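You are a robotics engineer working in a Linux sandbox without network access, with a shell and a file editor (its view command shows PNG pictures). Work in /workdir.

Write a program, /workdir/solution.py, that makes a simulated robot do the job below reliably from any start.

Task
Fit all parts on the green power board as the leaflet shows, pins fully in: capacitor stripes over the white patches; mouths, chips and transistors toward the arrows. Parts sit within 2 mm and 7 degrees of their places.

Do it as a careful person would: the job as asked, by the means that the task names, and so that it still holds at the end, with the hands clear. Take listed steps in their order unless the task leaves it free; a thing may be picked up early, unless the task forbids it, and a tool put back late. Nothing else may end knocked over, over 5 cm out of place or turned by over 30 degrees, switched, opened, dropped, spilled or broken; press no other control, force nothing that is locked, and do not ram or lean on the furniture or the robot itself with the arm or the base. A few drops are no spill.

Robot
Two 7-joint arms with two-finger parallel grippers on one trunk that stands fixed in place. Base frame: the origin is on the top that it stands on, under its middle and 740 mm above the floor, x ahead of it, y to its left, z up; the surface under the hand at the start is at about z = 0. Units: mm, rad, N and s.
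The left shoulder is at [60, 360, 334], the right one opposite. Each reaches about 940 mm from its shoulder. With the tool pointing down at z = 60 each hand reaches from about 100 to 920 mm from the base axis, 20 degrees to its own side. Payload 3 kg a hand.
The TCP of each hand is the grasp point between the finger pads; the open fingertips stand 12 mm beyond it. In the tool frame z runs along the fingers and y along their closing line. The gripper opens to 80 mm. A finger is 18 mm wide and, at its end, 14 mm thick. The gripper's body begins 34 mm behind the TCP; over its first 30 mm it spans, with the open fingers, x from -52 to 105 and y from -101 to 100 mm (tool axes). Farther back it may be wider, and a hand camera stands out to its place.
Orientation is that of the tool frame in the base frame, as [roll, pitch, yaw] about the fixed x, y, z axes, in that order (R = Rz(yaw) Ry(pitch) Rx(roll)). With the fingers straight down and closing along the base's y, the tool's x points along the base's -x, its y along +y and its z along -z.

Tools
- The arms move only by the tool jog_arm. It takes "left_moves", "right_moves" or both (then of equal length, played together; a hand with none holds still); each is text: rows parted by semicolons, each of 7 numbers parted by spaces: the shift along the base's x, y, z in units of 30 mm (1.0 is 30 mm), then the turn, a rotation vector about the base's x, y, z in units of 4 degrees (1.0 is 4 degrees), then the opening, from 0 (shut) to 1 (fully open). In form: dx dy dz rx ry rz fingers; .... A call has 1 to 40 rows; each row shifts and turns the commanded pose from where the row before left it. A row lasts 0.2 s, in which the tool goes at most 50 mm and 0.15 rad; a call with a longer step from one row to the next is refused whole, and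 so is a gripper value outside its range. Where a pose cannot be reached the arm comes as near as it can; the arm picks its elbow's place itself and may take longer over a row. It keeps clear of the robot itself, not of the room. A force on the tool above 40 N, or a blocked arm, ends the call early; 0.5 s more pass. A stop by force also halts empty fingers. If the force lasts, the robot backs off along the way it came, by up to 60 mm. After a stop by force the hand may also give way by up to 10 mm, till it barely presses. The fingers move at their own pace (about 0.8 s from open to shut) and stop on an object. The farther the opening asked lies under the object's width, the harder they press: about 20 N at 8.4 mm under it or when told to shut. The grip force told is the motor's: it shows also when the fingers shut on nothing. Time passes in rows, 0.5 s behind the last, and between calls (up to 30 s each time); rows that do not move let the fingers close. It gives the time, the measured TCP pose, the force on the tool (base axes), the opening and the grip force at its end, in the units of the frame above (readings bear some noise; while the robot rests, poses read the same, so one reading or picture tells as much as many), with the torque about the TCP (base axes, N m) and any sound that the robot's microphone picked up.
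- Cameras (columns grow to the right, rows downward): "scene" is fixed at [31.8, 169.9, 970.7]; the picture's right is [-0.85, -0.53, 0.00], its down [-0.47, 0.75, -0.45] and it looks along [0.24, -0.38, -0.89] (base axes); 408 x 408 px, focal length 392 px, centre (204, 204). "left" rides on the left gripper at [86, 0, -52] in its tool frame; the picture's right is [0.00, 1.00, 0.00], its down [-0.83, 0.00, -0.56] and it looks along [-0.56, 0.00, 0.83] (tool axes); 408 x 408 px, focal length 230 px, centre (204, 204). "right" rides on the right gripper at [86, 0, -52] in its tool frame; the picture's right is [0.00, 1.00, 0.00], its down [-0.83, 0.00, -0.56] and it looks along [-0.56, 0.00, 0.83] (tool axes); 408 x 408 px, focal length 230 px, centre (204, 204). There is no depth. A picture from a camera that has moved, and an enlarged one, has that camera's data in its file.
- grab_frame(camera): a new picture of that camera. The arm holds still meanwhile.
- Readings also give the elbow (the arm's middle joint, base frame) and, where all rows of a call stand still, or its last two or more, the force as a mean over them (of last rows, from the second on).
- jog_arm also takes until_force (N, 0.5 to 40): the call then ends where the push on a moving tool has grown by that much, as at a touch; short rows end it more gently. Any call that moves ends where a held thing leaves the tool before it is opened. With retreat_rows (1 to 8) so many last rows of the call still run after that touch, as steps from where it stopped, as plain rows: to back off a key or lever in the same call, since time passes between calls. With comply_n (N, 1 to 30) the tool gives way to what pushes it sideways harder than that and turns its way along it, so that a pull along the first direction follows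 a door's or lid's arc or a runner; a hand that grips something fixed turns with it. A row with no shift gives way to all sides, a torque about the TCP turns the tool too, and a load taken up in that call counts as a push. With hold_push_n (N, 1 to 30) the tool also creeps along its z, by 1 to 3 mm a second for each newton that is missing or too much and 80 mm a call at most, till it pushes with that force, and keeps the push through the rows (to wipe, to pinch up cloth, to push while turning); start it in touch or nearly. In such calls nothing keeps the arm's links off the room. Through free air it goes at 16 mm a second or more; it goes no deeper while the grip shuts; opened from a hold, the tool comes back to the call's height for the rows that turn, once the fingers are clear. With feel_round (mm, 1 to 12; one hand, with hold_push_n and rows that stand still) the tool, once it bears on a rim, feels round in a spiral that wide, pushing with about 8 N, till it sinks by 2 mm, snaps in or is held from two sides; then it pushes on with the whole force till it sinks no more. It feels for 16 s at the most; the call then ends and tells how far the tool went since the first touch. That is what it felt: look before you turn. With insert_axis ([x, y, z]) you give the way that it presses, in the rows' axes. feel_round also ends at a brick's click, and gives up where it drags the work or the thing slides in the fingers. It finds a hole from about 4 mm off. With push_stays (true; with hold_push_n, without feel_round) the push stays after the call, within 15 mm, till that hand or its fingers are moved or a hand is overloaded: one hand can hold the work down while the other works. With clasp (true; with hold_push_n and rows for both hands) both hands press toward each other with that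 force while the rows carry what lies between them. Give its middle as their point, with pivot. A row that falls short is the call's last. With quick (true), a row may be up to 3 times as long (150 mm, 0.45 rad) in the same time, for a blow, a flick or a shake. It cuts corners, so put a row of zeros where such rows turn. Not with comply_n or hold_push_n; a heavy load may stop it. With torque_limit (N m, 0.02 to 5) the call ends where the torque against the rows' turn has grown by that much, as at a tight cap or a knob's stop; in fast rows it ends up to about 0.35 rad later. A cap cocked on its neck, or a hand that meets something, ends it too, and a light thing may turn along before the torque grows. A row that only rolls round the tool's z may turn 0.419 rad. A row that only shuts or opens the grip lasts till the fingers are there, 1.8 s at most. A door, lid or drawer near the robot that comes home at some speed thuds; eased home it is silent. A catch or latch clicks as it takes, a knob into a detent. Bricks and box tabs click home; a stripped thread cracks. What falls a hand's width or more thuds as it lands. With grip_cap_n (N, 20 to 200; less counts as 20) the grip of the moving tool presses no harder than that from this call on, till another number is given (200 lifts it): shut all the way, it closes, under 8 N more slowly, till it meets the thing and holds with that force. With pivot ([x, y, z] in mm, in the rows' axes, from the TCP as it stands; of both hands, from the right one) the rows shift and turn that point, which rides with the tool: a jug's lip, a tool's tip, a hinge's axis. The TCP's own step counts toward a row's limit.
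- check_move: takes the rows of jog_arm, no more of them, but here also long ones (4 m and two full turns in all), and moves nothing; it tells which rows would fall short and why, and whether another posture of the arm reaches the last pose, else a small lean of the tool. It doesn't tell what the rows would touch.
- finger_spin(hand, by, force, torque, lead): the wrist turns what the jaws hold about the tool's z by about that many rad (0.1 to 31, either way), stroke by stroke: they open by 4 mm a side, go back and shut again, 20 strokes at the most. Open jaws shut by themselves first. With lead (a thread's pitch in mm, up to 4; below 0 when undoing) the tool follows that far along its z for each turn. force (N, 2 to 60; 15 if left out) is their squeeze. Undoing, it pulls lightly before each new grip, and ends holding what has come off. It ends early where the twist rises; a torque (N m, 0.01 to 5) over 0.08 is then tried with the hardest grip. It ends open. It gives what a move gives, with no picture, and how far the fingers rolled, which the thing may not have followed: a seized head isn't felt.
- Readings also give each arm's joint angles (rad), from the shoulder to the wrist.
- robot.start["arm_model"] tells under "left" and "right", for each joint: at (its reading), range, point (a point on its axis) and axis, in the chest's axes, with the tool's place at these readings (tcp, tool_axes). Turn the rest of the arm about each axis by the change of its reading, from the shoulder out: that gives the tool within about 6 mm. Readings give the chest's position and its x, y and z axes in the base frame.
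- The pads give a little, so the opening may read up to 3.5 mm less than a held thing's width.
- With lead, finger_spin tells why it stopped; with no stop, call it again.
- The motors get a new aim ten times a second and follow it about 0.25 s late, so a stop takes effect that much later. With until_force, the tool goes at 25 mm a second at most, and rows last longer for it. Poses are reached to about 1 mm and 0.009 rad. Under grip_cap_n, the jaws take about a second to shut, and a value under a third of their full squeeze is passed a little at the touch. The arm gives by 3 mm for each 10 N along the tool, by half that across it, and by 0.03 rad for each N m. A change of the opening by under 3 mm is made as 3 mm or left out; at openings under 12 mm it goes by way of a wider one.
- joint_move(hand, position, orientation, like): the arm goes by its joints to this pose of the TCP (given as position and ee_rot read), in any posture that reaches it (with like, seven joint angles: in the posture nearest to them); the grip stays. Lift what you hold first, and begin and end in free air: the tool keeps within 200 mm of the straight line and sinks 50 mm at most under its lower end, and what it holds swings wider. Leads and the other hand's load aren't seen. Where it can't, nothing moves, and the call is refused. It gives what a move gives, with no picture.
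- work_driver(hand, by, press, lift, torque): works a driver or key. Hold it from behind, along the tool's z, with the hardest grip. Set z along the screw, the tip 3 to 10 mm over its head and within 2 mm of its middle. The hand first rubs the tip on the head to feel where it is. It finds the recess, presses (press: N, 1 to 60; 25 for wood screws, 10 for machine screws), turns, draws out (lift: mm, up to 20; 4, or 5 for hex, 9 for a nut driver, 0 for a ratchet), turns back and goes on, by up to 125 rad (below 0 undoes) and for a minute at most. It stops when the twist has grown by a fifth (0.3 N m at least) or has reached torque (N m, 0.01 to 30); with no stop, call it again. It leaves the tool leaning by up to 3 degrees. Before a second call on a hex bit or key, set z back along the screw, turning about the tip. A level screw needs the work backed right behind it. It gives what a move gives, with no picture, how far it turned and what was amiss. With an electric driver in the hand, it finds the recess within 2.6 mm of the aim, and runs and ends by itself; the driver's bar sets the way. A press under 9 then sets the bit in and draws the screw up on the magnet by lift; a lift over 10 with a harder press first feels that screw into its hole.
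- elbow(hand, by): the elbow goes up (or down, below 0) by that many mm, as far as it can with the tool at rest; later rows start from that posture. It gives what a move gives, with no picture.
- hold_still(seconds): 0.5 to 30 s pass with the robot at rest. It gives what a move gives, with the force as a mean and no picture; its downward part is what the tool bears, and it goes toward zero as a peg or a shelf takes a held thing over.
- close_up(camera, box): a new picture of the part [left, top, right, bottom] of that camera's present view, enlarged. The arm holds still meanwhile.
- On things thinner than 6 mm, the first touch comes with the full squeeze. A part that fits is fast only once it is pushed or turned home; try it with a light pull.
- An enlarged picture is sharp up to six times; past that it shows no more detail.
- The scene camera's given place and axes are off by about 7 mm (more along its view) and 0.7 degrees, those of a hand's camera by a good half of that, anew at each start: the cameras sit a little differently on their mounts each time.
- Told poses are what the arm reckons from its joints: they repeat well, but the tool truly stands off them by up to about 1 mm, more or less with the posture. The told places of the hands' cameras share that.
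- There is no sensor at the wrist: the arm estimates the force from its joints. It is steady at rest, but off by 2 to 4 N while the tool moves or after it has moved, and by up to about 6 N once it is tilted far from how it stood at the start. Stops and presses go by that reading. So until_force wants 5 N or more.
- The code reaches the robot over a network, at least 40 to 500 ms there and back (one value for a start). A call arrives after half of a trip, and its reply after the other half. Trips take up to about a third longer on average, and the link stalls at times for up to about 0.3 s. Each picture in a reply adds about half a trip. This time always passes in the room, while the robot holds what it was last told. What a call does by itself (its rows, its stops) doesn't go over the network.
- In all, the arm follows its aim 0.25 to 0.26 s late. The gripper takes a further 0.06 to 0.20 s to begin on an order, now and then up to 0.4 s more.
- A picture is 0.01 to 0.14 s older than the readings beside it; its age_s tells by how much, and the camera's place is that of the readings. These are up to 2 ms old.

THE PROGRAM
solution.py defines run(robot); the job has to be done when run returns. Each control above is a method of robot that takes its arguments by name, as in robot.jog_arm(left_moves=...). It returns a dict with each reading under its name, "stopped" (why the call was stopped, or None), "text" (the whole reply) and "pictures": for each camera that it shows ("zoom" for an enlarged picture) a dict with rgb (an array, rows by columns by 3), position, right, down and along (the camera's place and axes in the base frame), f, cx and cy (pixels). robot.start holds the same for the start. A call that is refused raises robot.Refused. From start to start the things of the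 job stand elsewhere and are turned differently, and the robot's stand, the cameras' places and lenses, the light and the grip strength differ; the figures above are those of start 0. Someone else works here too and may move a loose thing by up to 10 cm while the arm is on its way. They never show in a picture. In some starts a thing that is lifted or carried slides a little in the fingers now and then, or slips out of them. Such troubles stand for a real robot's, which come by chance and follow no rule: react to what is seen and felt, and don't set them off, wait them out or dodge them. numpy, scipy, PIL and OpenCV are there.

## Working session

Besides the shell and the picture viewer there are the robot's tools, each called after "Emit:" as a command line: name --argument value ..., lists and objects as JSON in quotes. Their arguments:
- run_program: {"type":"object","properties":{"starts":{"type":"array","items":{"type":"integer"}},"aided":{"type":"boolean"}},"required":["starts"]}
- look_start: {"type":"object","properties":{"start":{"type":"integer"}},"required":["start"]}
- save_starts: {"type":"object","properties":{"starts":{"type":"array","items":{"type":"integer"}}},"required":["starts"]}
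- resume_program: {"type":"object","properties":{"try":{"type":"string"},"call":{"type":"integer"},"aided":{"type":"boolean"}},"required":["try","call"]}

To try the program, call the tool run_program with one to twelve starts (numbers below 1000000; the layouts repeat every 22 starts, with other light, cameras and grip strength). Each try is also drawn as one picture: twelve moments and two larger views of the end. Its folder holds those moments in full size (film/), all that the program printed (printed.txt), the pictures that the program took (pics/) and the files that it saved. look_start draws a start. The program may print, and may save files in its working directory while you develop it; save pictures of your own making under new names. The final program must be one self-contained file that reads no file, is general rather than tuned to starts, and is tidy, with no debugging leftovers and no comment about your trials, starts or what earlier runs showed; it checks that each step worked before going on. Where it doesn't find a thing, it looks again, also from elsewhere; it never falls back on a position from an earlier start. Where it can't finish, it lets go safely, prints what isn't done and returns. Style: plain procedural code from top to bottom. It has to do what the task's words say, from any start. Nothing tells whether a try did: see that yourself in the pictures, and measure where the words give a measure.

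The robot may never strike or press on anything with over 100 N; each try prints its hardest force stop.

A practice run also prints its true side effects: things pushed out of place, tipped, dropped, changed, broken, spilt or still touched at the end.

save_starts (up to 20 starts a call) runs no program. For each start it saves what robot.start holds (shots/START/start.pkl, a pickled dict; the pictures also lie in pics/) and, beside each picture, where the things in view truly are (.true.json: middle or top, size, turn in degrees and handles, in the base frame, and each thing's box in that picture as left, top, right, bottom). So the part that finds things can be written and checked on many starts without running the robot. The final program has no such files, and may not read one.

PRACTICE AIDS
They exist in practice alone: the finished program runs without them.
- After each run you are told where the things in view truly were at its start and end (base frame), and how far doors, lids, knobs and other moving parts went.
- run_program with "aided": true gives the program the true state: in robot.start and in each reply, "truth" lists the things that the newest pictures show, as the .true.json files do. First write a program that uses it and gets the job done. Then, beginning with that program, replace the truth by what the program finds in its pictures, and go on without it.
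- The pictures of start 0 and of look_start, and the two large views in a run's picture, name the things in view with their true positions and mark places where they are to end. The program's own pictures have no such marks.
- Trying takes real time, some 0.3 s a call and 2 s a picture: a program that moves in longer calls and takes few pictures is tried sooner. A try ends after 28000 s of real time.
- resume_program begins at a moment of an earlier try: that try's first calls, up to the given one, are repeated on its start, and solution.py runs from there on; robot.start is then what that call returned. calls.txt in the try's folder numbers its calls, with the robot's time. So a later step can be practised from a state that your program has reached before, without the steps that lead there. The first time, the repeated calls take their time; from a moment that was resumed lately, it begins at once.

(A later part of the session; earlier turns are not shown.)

```bash
cd /workdir && cat src/p6_survey.py src/p7_plan.py; cat dev/load.py dev/o.py build.sh
```

```text
# ---------------------------------------------------------------- looking for the loose parts

SURVEY = [(-390, -160), (-390, 150), (-130, 150), (-130, -160), (130, -160), (130, 150), (390, 150), (390, -160)]
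FARTHER = [(-620, -160), (-620, 150), (-280, 300), (0, 0), (280, 300), (500, 0), (280, -330), (0, -300), (-280, -330)]
SEARCHES = [(SURVEY, (90, 70)), (FARTHER, (90, 70)), (SURVEY[::-1], (65, 55))]


def pixel_grid(view):
    return np.stack(np.meshgrid(*[np.arange(len(view["rgb"]))] * 2), -1)


def open_bench(view, lowest=10):
    """The pixels of a picture in which no furniture of at least this height hides the bench."""
    pixels = pixel_grid(view)
    return ~np.any([S["furniture"][map_cells(on_level(view, pixels, z))] > z for z in (lowest, 20, 45, 75, 100, 128, 180)
                    if z >= lowest], axis=0)


def things_in(view):
    """The pixels that show neither mat nor foam, without specks, seams and the holes in the foam."""
    scale = view["f"] / view["camera"][2, 3]
    mask = cv2.morphologyEx((view["bare"] < 0.3).astype(np.uint8), cv2.MORPH_CLOSE, disc(0.7 * scale))
    return cv2.morphologyEx(mask, cv2.MORPH_OPEN, disc(2.8 * scale))


def note_bench(view, without=None):
    """Enters in the maps where a picture shows foam and loose things, leaving out the part of one fit."""
    things, usable = things_in(view), open_bench(view).astype(np.uint8)
    i, j = map_cells(on_level(view, [(0, 0), (0, 407), (407, 0), (407, 407)], 0))
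    i, j = np.meshgrid(np.arange(i.min(), i.max() + 1), np.arange(j.min(), j.max() + 1), indexing="ij")
    cells = np.stack([i + MAP_CORNER[0], j + MAP_CORNER[1], np.full_like(i, FOAM_TOP)], -1)
    pixels = project(view, carry(S["board"], cells))
    seen = sample(usable, pixels, cv2.BORDER_CONSTANT) > 0
    known = seen & (sample(view["pads"] | (1 - things), pixels) > 0)
    S["foam"][i[known], j[known]] = sample(view["pads"], pixels)[known]
    if without:
        outline = project(view, carry(without["pose"], MODELS[without["kind"]]["corners"]))
        own = cv2.fillConvexPoly(np.zeros_like(things), cv2.convexHull(np.rint(outline).astype(np.int32)), 1)
        things[cv2.dilate(own, disc(3 * view["f"] / view["camera"][2, 3])) > 0] = 0
    S["clutter"][i[seen], j[seen]] = sample(things, pixels)[seen]


def spot_parts(view, kinds):
    """Rough fits of all parts of these kinds that a picture from far above may show."""
    scale = view["f"] / view["camera"][2, 3]
    things = things_in(view)
    things[cv2.dilate(cv2.morphologyEx(things, cv2.MORPH_OPEN, disc(24 * scale)), disc(scale)) > 0] = 0
    things *= open_bench(view)
    density = cv2.GaussianBlur(things.astype(np.float32), (0, 0), 5 * scale)
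    peaks = np.argwhere((density > 0.45) & (density == cv2.dilate(density, disc(12 * scale))))[:, ::-1]
    areas = {paint: cv2.boxFilter(likeness(view["rgb"], paint) * things, -1, (int(40 * scale),) * 2) * 1600 for paint in PAINTS}
    fits, done = [], []
    for pixel in peaks:
        spot = on_level(view, pixel, 12)
        if any(np.linalg.norm(spot - other) < 10 for other in done):
            continue
        done.append(spot)
        for kind in kinds:
            if any(areas[paint][pixel[1], pixel[0]] > least for paint, least in MARKS[kind]):
                rough = match_templates(kind, view, spot, 14, RESTING)[:2]
                tries = [refine(kind, set_down(kind, T, view["camera"][:3, 3]), [view], (3, 2), trust=ON_BENCH) for _, T in rough]
                fits.append(max(tries, key=lambda f: f["score"]))
    return [f for f in fits if f["colours"] > 0.1]


def middle_of(fit):
    return carry(fit["pose"], MODELS[fit["kind"]]["middle"])


def quality(fit):
    return fit["colours"] + 2 * fit["edges"]


def sort_out(fits):
    """The fits, the best first, with a mark on those whose place a better one explains."""
    kept = []
    for fit in sorted(fits, key=lambda f: -f["score"]):
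        near = [other for other in kept if np.linalg.norm((middle_of(fit) - middle_of(other))[:2]) < 14]
        if all(other["kind"] != fit["kind"] for other in near):
            kept.append(dict(fit, rival=bool(near)))
    return sorted(kept, key=lambda f: f["rival"] - quality(f))


def convincing(fit):
    return fit["colours"] > 0.05 and fit["edges"] > 0.25


def scan(target, kinds, elevations=(90, 70), distance=400):
    """Looks over a stretch of the bench and notes the parts of these kinds that lie there."""
    view = look(target, distance, distance / 2, elevations)
    if view:
        note_bench(view)
        S["seen"] = sort_out(S["seen"] + spot_parts(view, kinds))
        map_heights()


def survey(kinds, spots, **options):
    S["seen"] = [fit for fit in S["seen"] if fit["kind"] not in kinds]
    for x, y in spots:
        scan(carry(S["board"], [x, y, 0]), kinds, **options)


def examine(candidate):
    """A close look at a part that was seen from afar: its likeliest fits and the picture, or None if it is not there."""
    kind, spot = candidate["kind"], middle_of(candidate)
    S["seen"] = [fit for fit in S["seen"] if fit is not candidate]
    view = look(spot, 230, 80, (90, 75, 60))
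    for reach in (16, 60) if view else ():
        fits = recognise(kind, view, spot, reach)
        if convincing(fits[0]):
            S["seen"] = [f for f in S["seen"] if np.linalg.norm((middle_of(f) - middle_of(fits[0]))[:2]) > 12]
            note_bench(view, fits[0])
            map_heights()
            return fits, view
    return None


def locate(kind):
    """Finds a loose part of this kind, looking farther and farther afield."""
    for stage in range(5):
        tried = []
        while candidate := next((fit for fit in S["seen"] if fit["kind"] == kind), None):
            if found := examine(candidate):
                return found
            tried.append(middle_of(candidate))
            if len(tried) == 1 and stage == 0:
                scan(tried[0] * [1, 1, 0], [kind], distance=330)
        if stage < len(SEARCHES):
            survey([kind], SEARCHES[stage][0], elevations=SEARCHES[stage][1])
    return None

# ---------------------------------------------------------------- choosing grips
# A grip is a dict: the tool's pose in the part's frame, the part's width there, and a cost.

STANDOFF = 45  # from here the hand looks at a part before it closes in
APPROACH = 110  # from here it comes straight at the other hand
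HOVER = 44  # a part's height over its place, clear of all that is fitted
SPARE = 9  # how much wider than a part the fingers are while it changes hands
RELEASE = 5  # how much they open over the board


def back(T, distance):
    return T @ shift(0, 0, -distance)


def pad_contact(kind, pose):
    """The grip with this tool pose, centred on the part, or None if the pads would not hold there."""
    skin = MODELS[kind]["skin"]
    x, y, z = carry(inverse(pose), skin[:, :3]).T
    passed = (np.abs(x) < 9.8) & (z < 12.5)
    if passed.sum() < 20:
        return None
    low, high = y[passed].min(), y[passed].max()
    facing, pad = skin[:, 3:6] @ pose[:3, 1], (np.abs(x) < 9) & (z < 12) & (z > -8)
    flat = np.c_[skin[:, :3] @ np.cross(pose[:3, 1], [0, 0, 1]), skin[:, 2]]
    patches = [flat[pad & (y > high - 1.4) & (facing > 0.9)], flat[pad & (y < low + 1.4) & (facing < -0.9)]]
    if min(map(len, patches)) < 8:
        return None
    first, last = np.maximum(*(p.min(0) for p in patches)) - 0.5, np.minimum(*(p.max(0) for p in patches)) + 0.5
    across, upward = last - first
    if across < 4 or upward < 5 or kind in ROUND and min(-first[0], last[0]) < 3:
        return None
    cost = max(7 - across, 0) / 4 + max(16 - across, 0) / 40 + max(13 - upward, 0) / 10
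    return dict(pose=pose @ shift(0, (low + high) / 2, 0), width=high - low, cost=cost)


def grip_poses(kind, slants, levels):
    """Tool poses that come at the part's axis at these slants from its top, and at these levels."""
    for closing, slant, level in itertools.product(range(0, 360, 15 if kind in ROUND else 90), slants, levels):
        yield turn("z", closing) @ shift(0, 0, level) @ turn("y", slant) @ DOWN @ shift(0, 0, -6), slant


def hand_room(T, opening, margin):
    """How far the hand is over what lies under it, with this margin round the fingers."""
    return min(headroom(carry(T, finger_skin(opening)), margin), headroom(carry(T, PALM_SKIN), 3))


def effort(hand, poses):
    """The strain of the arm in the worst of these poses, or None if it does not get to all of them."""
    q, worst = None, 0
    for T in poses:
        q = posture(hand, T, q)
        if q is None or not arm_is_clear(hand, q, S["parked joints"][OTHER[hand]]):
            return None
        worst = max(worst, strain(hand, q))
    return worst


def seat_effort(hand, number, grip):
    """What it costs to set a part into its place with this grip, or None if that can't be done."""
    seat = S["board"] @ place_pose(number) @ grip["pose"]
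    if seat[2, 2] > -0.8 or hand_room(seat, grip["width"] + RELEASE, 1) < 1.2:
        return None
    work = effort(hand, [seat, shift(0, 0, HOVER) @ seat])
    return None if work is None else work + 0.5 * (hand_room(seat, grip["width"] + RELEASE, 3) < 1.2)


def seating_grips(number):
    """The grips from the top with which either hand can set a part into its place, the best first."""
    kind, found = PLACES[number][0], []
    for pose, slant in grip_poses(kind, (0, -12, 12, -24, 24), np.arange(9, 2 * MODELS[kind]["middle"][2], 2.5)):
        grip = pad_contact(kind, pose)
        for hand in HANDS if grip else ():
            work = seat_effort(hand, number, grip)
            if work is not None:
                found.append(dict(grip, hand=hand, cost=grip["cost"] + work + abs(slant) / 25))
    return sorted(found, key=lambda grip: grip["cost"])


def pick_cost(hand, pose, grip):
    """The grip with its opening and its cost for taking up a part that lies at this pose, or None."""
    T = pose @ grip["pose"]
    lean = angle(T[:3, 2], [0, 0, -1])
    for spare, margin, extra in ((10, 3, 0), (7, 3, 0.2), (6, 1, 0.6), (4, 1, 1.2)) if lean < 52 else ():
        if all(hand_room(back(T, d), grip["width"] + spare, margin) > 0.9 for d in (0, 12, 25, STANDOFF)):
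            work = effort(hand, [T, back(T, STANDOFF), shift(0, 0, 45) @ T])
            if work is None:
                return None
            return dict(grip, hand=hand, opening=grip["width"] + spare, cost=grip["cost"] + work + extra + (lean / 35) ** 2)
    return None


def picking_grips(kind, pose):
    """All grips with which either hand can take up a part as it lies, the best first."""
    height, found = 2 * MODELS[kind]["middle"][2], []
    slants = [sign * slant for slant in (15, 30, 45, 60, 75, 90, 100, 110, 120, 135, 160) for sign in (1, -1)] + [0, 180]
    for grip_pose, slant in grip_poses(kind, slants, (-2.5, 0, height / 2, height - 8, height)):
        T = pose @ grip_pose
        if T[2, 2] > -0.62:
            continue
        width = (pad_contact(kind, grip_pose) or {"width": None})["width"]
        for margin in (3, 1) if width else ():
            short = 1.2 - min(headroom(carry(T, finger_skin(width + spare)), margin) for spare in (0, 5, 10 if margin == 3 else 6))
            grip = short < 9 and pad_contact(kind, back(grip_pose, max(short, 0) / -T[2, 2]))
            options = [pick_cost(hand, pose, grip) for hand in HANDS] if grip else []
            if any(options):
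                found += filter(None, options)
                break
    return sorted(found, key=lambda grip: grip["cost"])


def rough_grips(kind, pose):
    """Grips from any side, which hold a part just well enough to move it out of a tight spot."""
    model, found = MODELS[kind], []
    points = carry(pose, np.vstack([model["skin"][:, :3], model["pins"], model["tips"]]))
    middle = carry(pose, model["middle"])
    for heading, lean, aside in itertools.product(range(0, 360, 10), (0, -15, -25, 15, 30), (0, -7, 7)):
        T = placed(turn("z", heading) @ turn("y", lean) @ DOWN, middle) @ shift(aside, 0, -7)
        along = np.abs(T[:3, 1] @ pose[:3, :3])
        askew = np.degrees(np.arccos(min(1, max(along[2], np.hypot(*along[:2]) if kind in ROUND else along[:2].max()))))
        x, y, z = carry(inverse(T), points).T
        passed = (np.abs(x) < 10) & (z < 13)
        if passed.sum() < 20:
            continue
        low, high = y[passed].min(), y[passed].max()
        T = T @ shift(0, (low + high) / 2, 0)
        short = max(0, 1.2 - min(headroom(carry(T, finger_skin(high - low + spare)), 1) for spare in (0, 6))) / -T[2, 2]
        pad = (np.abs(x) < 9) & (z + short < 10.5)
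        if short < 9 and (pad & (y < low + 1.5)).any() and (pad & (y > high - 1.5)).any():
            cost = 2 + (askew / 22) ** 2 + short / 4 + abs(aside) / 10 + 1.5 * (along[2] > 0.7)
            grip = dict(pose=inverse(pose) @ back(T, short), width=high - low, cost=cost, rough=True)
            found += filter(None, [pick_cost(hand, pose, grip) for hand in HANDS])
    return sorted(found, key=lambda grip: grip["cost"])


def box_distance(points, boxes):
    return np.maximum(boxes[:, 0::2] - points[:, None], points[:, None] - boxes[:, 1::2]).max(2).min()


def hands_fit(giving, taking):
    """Whether two hands can hold one part with these grips, and come and go without touching."""
    for palms in (False, True):
        for still, moving in ((giving, taking), (taking, giving)):
            points = np.vstack([finger_skin(still["width"])] + [PALM_SKIN] * palms)
            boxes = np.vstack([finger_boxes(moving["width"], moving["width"] + SPARE)] + [PALM] * palms) - [0, 0, 0, 0, 40, 0]
            if box_distance(carry(inverse(moving["pose"]) @ still["pose"], points), boxes) < 2:
                return False
    return True


def finger_clash(giving, taking):
    """A quick test that sorts out most pairs of grips: whether the fingertips are in each other's way."""
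    tips = [(x, y * (giving["width"] / 2 + 7), z) for x in (-9, 9) for y in (-1, 1) for z in (0, 6, 12)]
    boxes = finger_boxes(taking["width"], taking["width"] + SPARE)
    return box_distance(carry(inverse(taking["pose"]) @ giving["pose"], tips), boxes) < 2


def best_taking(giving, seating):
    """The best of the seating grips with which the other hand can take a part over."""
    for taking in seating:
        if taking["hand"] != giving["hand"] and not finger_clash(giving, taking) and hands_fit(giving, taking):
            return taking
    return None


def choose_grip(kind, pose, seating, failed):
    """The best grip for a loose part. Its "use" tells whether it can seat the part, hand it over, or only move it."""
    def fresh(grip):
        return all(grip["hand"] != other["hand"] or apart(pose @ grip["pose"], other["at"])[1] > 12 for other in failed)

    direct = [pick_cost(grip["hand"], pose, grip) for grip in seating]
    options = [dict(grip, use="seat") for grip in direct if grip and fresh(grip)]
    picking = list(filter(fresh, picking_grips(kind, pose)))
    options += [dict(grip, use="move", cost=grip["cost"] + 4) for grip in picking[:1]]
    for grip in [grip for grip in picking if grip["pose"][2, 2] > -0.3 and grip["pose"][2, 0] < 0][:40]:
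        if grip["cost"] + 0.5 + seating[0]["cost"] > min(option["cost"] for option in options):
            break
        taking = best_taking(grip, seating)
        if taking:
            options.append(dict(grip, use="hand over", cost=grip["cost"] + taking["cost"] + 0.5))
    options = options or [dict(grip, use="move") for grip in rough_grips(kind, pose) if fresh(grip)]
    return min(options, key=lambda grip: grip["cost"], default=None)


def choose_slide(kind, pose, failed):
    """For a part that no grip gets at: a hand, and its poses at both ends of a way on which it can slide the part."""
    H, points = S["heights"][0], carry(pose, MODELS[kind]["skin"][::3, :3])
    middle, ground = carry(pose, MODELS[kind]["middle"]), max(points[:, 2].min(), 0) + 3
    tall, low = (cv2.distanceTransform((H < z).astype(np.uint8), cv2.DIST_L2, 5) for z in (60, ground))
    ways = []
    for heading, length in itertools.product(range(0, 360, 15), (20, 35, 50, 70)):
        way = carry(turn("z", heading), [length, 0, 0])
        if all(H[map_cells(points + way * k)].max() < ground for k in np.linspace(12 / length, 1, 6)):
            cell = map_cells(middle + way)
            ways.append((length / 400 - min(tall[cell] / 110, 1) - min(low[cell] / 45, 1), way))
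    tops = points[points[:, 2] > points[:, 2].max() - 2.5]
    tops = [tops[np.argmin(np.linalg.norm(tops - middle - carry(turn("z", h), [r, 0, 0]), axis=1))]
            for r, h in [(0, 0)] + [(r, h) for r in (7, 12) for h in range(0, 360, 60)]]
    for _, way in sorted(ways, key=lambda item: item[0])[len(failed):][:12]:
        for top, lean, heading in itertools.product(tops, (0, -15, -25, 20), range(0, 360, 15)):
            T = placed(turn("z", heading) @ turn("y", lean) @ DOWN, top) @ shift(-9 * np.sign(lean), 0, -12)
            poses = [shift(0, 0, STANDOFF) @ T, T, shift(*way / 2) @ T, shift(*way) @ T, shift(*way + [0, 0, STANDOFF]) @ T]
            if all(hand_room(P, 0, 1) > 2.5 for P in poses):
                works = {hand: effort(hand, poses) for hand in HANDS}
                hands = sorted((hand for hand in HANDS if works[hand] is not None), key=works.get)
                if hands:
                    return hands[0], T, way
    return None


def rest_spot(hand, kind, grip, seating):
    """A pose of the tool at which it can leave the held part on free ground, to be taken up better from there."""
    pose = tool(hand) @ inverse(grip["pose"])
    up, rests_at = pose[2, :3], []
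    sides = [unit(up * [1, 1, 0])] if kind in ROUND else [sign * axis for axis in np.eye(3)[:2] for sign in (1, -1)]
    for side in [np.eye(3)[2], *sides]:
        rest = pose @ twist(unit(np.cross(side, up)) * np.radians(angle(side, up)))
        if (rest @ grip["pose"])[2, 2] < -0.75 and np.linalg.norm(side) > 0.5:
            rests_at.append(rest)
    spots = carry(S["board"], [(x * sign, y, 0) for x in (280, 240, 320) for sign in (1, -1) for y in (35, -10, 80, -170)])
    spots = [p for p in spots if np.ptp(S["heights"][20][map_cells(p + BALL * 22)]) < 1 and S["heights"][0][map_cells(p)] < 10]
    fallback = None
    for spot, rest, heading in itertools.product(sorted(spots, key=lambda p: np.hypot(p[0] - 400, p[1]))[:8],
                                                 rests_at or [pose], (0, 90, -90, 180, 45, -45)):
        there = placed(turn("z", heading) @ rest, spot) @ shift(*-MODELS[kind]["middle"])
        body, tips = (carry(there, MODELS[kind][key][:, :3])[:, 2].min() for key in ("skin", "tips"))
        there = shift(0, 0, max(S["heights"][0][map_cells(spot)] - body, -tips)) @ there
        T = there @ grip["pose"]
        T = shift(0, 0, max(0, 1.5 - hand_room(T, grip["width"] + SPARE, 3))) @ T
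        if T[2, 3] - (there @ grip["pose"])[2, 3] < 10 and effort(hand, [T, shift(0, 0, STANDOFF) @ T]) is not None:
            fallback = fallback or (T, there)
            if seating is None or (choose_grip(kind, there, seating, []) or {"use": "move"})["use"] != "move":
                return T, there
    return fallback


def meeting(poses):
    """A pose of a part at which each hand can take its pose relative to it (given by hand), or None."""
    a, b = poses["left"][:3, 2], poses["right"][:3, 2]
    across = unit(b - a)
    up = unit(np.cross(np.cross(across, -a - b + 0.01 * poses["left"][:3, 0]), across))
    level = np.eye(4)
    level[:3, :3] = np.cross(across, up), across, up
    spots = carry(S["board"], [(x, y, 150) for x in (-280, -230, -330, 280, 230, 330) for y in (35, 90)])
    best = (np.inf, None)
    for spot in sorted(spots, key=lambda p: np.hypot(p[0] - 400, p[1])):
        for heading, pitch, roll in itertools.product((0, -25, 25), (0, -25), (0, -20, 20)):
            part = placed(turn("z", heading) @ turn("y", pitch) @ turn("x", roll) @ level, spot)
            ways = {hand: [part @ poses[hand], back(part @ poses[hand], APPROACH)] for hand in HANDS}
            q = {hand: [posture(hand, T) for T in ways[hand]] for hand in HANDS}
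            if any(angles is None for hand in HANDS for angles in q[hand]):
                continue
            if all(hand_is_clear(hand, T, 20) and arm_is_clear(hand, angles) for hand in HANDS for T, angles in zip(ways[hand], q[hand])):
                cost = max(strain(hand, angles) + 3 * np.abs(angles - q[hand][0]).max() ** 4 for hand in HANDS for angles in q[hand])
                cost += (abs(heading) + abs(pitch) + abs(roll)) / 150
                if cost < best[0] and arm_is_clear("left", q["left"][1], q["right"][0]):
                    best = (cost, part)
        if best[0] < 0.5:
            break
    return best[1]
import glob as _g,time
exec(open('/workdir/dev/o.py').read())
for _f in sorted(_g.glob('/workdir/src/p*.py')): exec(compile(open(_f).read(),_f,'exec'))
SILK=np.ones(3)
NAMES={'blue relay':'relay','yellow film capacitor':'film capacitor','large transformer':'transformer','red control card':'control card'}
def V(p): return mark_bench(dict(p,rgb=p["rgb"].astype(np.float32),blinds=p.get("blinds",[(S["board"],CARRIER)])))
def world(D):
    S.update(D['S']); S['fitted']=[]; S['seen']=[]; map_furniture(); [note_bench(V(p)) for p in D['pics'] if p['tag']=='survey']; map_heights()
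def overlay(fit,view,size=300,rad=32,draw=True,gam=.75):
    m=MODELS[fit['kind']]; view=shifted(view,fit['wobble']); c=carry(fit['pose'],m['middle']); px=project(view,c); s=size/2/(view['f']*rad/np.linalg.norm(c-view['camera'][:3,3]))
    A=np.array([[s,0,size/2-s*px[0]],[0,s,size/2-s*px[1]]]); im=cv2.warpAffine(view['rgb'],A,(size,size),flags=cv2.INTER_CUBIC); im=(255*(np.clip(im,0,255)/255)**gam).astype(np.uint8)
    if draw:
      for me,col in ((measure_edges,(0,255,255)),(measure_pins,(255,0,255))):
        r=me(m,fit['pose'],view,.6)
        for p,e,o in zip(project(view,r[:,:3])@A[:,:2].T+A[:,2],r[:,7],r[:,6]):
            cv2.circle(im,(int(p[0]*16),int(p[1]*16)),12,col if e>.25 and abs(o)<.4 else (255,60,0),-1,cv2.LINE_AA,4)
      cv2.putText(im,'%.0f c%.2f e%.2f p%.2f'%(fit['score'],fit['colours'],fit['edges'],fit['pins']),(2,12),0,.42,(255,255,255))
    return im
def desc(f):
    T=f['pose']; return '%-16s %s tilt %.0f sc %.0f c%.2f e%.2f p%.2f'%(f['kind'],carry(T,MODELS[f['kind']]['middle']-[0,0,2.2]).round(1),angle(T[:3,2],[0,0,1]),f['score'],f['colours'],f['edges'],f['pins'])
import pickle,sys,numpy as np,cv2
np.set_printoptions(precision=2,suppress=True,linewidth=170)
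def show(im,n='a'): cv2.imwrite(f'/workdir/v/{n}.png',np.clip(im,0,255).astype(np.uint8)[...,::-1] if im.ndim==3 else np.clip(im,0,255).astype(np.uint8))
def mont(ims,cols,n='a'):
    ims=list(ims)
    while len(ims)%cols: ims.append(ims[0]*0)
    show(np.vstack([np.hstack(ims[i:i+cols]) for i in range(0,len(ims),cols)]),n)
def dump(run):
    import glob
    return pickle.load(open(glob.glob(f'/workdir/runs/{run}*/dump.pkl')[0],'rb'))
#!/bin/bash
cd /workdir; cat src/p0_head.py src/p1_data.py src/p1b_models.py src/p[2-8]*.py "$@" > solution.py
```

Emit:
run_program --starts '[4,15]' --aided true

```text
start 4: the program ran to its end; ended at 2215 s after 982 calls; force stops 0; side effects: pb sink1 is still touched; picture: runs/013_start4/film.png
truly, at the start (base frame, mm): fuse holder middle [265.0, -494.0, 15.0], turned 112.0 degrees; yellow film capacitor middle [168.0, -129.0, 6.0], turned -38.0 degrees; yellow film capacitor middle [496.0, 246.0, 6.0], turned 34.0 degrees; blue relay middle [446.0, 174.0, 17.0], turned -113.0 degrees; green terminal middle [330.0, 271.0, 7.0], turned -14.0 degrees; orange terminal middle [312.0, -306.0, 7.0], turned 179.0 degrees; drum inductor middle [445.0, -184.0, 9.0], turned -166.0 degrees; drum inductor middle [605.0, -396.0, 9.0], turned -1.0 degrees; small capacitor middle [480.0, -559.0, 8.0], turned 14.0 degrees; small capacitor middle [136.0, 227.0, 8.0], turned -82.0 degrees; small capacitor middle [145.0, 82.0, 8.0], turned 7.0 degrees; ring choke middle [139.0, 149.0, 17.0], turned 88.0 degrees; large transformer middle [489.0, -283.0, 18.0], turned 152.0 degrees; red control card middle [320.0, -531.0, 10.0], turned -76.0 degrees; large capacitor middle [267.0, 11.0, 20.0], turned 73.0 degrees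; large capacitor middle [503.0, -220.0, 13.0], turned -77.0 degrees
truly, at the end (base frame, mm): fuse holder middle [265.0, -494.0, 15.0], turned 112.0 degrees; yellow film capacitor middle [168.0, -129.0, 6.0], turned -38.0 degrees; yellow film capacitor middle [495.0, 246.0, 6.0], turned 35.0 degrees; blue relay middle [320.0, -40.0, 30.0], turned -90.0 degrees; green terminal middle [330.0, 271.0, 7.0], turned -14.0 degrees; drum inductor middle [445.0, -184.0, 9.0], turned -166.0 degrees; drum inductor middle [605.0, -396.0, 9.0], turned -1.0 degrees; small capacitor middle [480.0, -559.0, 8.0], turned 14.0 degrees; small capacitor middle [136.0, 227.0, 8.0], turned -82.0 degrees; small capacitor middle [145.0, 82.0, 8.0], turned 7.0 degrees; ring choke middle [139.0, 149.0, 17.0], turned 88.0 degrees; large transformer middle [489.0, -283.0, 18.0], turned 152.0 degrees; red control card middle [320.0, -531.0, 10.0], turned -76.0 degrees; large capacitor middle [267.0, 11.0, 20.0], turned 73.0 degrees; large capacitor middle [503.0, -220.0, 13.0], turned -77.0 degrees; heat sink middle [513.0, -74.0, 7.0], turned 175.0 degrees
True
[True, False, False, False, False, False]
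times {'joint_move': (386, 923), 'close_up': (220, 207), 'jog_arm': (376, 597)} sim 2213.9 cpu 301

start 15: the program ran to its end; ended at 790 s after 460 calls; force stops 0; side effects: none; picture: runs/013_start15/film.png
truly, at the start (base frame, mm): fuse holder middle [450.0, -87.0, 6.0], turned 164.0 degrees; yellow film capacitor middle [529.0, 186.0, 6.0], turned -120.0 degrees; yellow film capacitor middle [513.0, -123.0, 6.0], turned -115.0 degrees; blue relay middle [307.0, 364.0, 13.0], turned -148.0 degrees; green terminal middle [511.0, 128.0, 7.0], turned -33.0 degrees; orange terminal middle [387.0, -472.0, 7.0], turned 143.0 degrees; drum inductor middle [409.0, -491.0, 9.0], turned 61.0 degrees; drum inductor middle [423.0, -46.0, 9.0], turned -148.0 degrees; small capacitor middle [140.0, -135.0, 8.0], turned -133.0 degrees; small capacitor middle [132.0, 31.0, 8.0], turned 144.0 degrees; small capacitor middle [522.0, 47.0, 8.0], turned 55.0 degrees; small capacitor middle [340.0, 415.0, 8.0], turned -104.0 degrees; ring choke middle [503.0, -8.0, 17.0], turned 175.0 degrees; large transformer middle [526.0, -283.0, 18.0], turned 43.0 degrees; red control card middle [193.0, -379.0, 4.0], turned 93.0 degrees; large capacitor middle [201.0, 302.0, 12.0], turned -85.0 degrees
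truly, at the end (base frame, mm): fuse holder middle [450.0, -87.0, 6.0], turned 164.0 degrees; yellow film capacitor middle [529.0, 186.0, 6.0], turned -120.0 degrees; yellow film capacitor middle [370.0, -26.0, 30.0], turned -90.0 degrees; blue relay middle [320.0, 61.0, 30.0], turned -90.0 degrees; green terminal middle [511.0, 128.0, 7.0], turned -33.0 degrees; orange terminal middle [272.0, -152.0, 30.0], turned 0.0 degrees; drum inductor middle [409.0, -491.0, 9.0], turned 61.0 degrees; drum inductor middle [423.0, -46.0, 9.0], turned -148.0 degrees; small capacitor middle [140.0, -135.0, 8.0], turned -133.0 degrees; small capacitor middle [272.0, 18.0, 32.0], turned -87.0 degrees; small capacitor middle [522.0, 47.0, 8.0], turned 55.0 degrees; small capacitor middle [340.0, 415.0, 8.0], turned -104.0 degrees; ring choke middle [503.0, -8.0, 17.0], turned 175.0 degrees; large transformer middle [526.0, -283.0, 18.0], turned 43.0 degrees; red control card middle [193.0, -379.0, 4.0], turned 93.0 degrees; large capacitor middle [201.0, 302.0, 12.0], turned -85.0 degrees
True
[True, True, True, True, False, None]
times {'joint_move': (125, 352), 'close_up': (122, 84), 'jog_arm': (213, 311)} sim 790.4 cpu 125
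```

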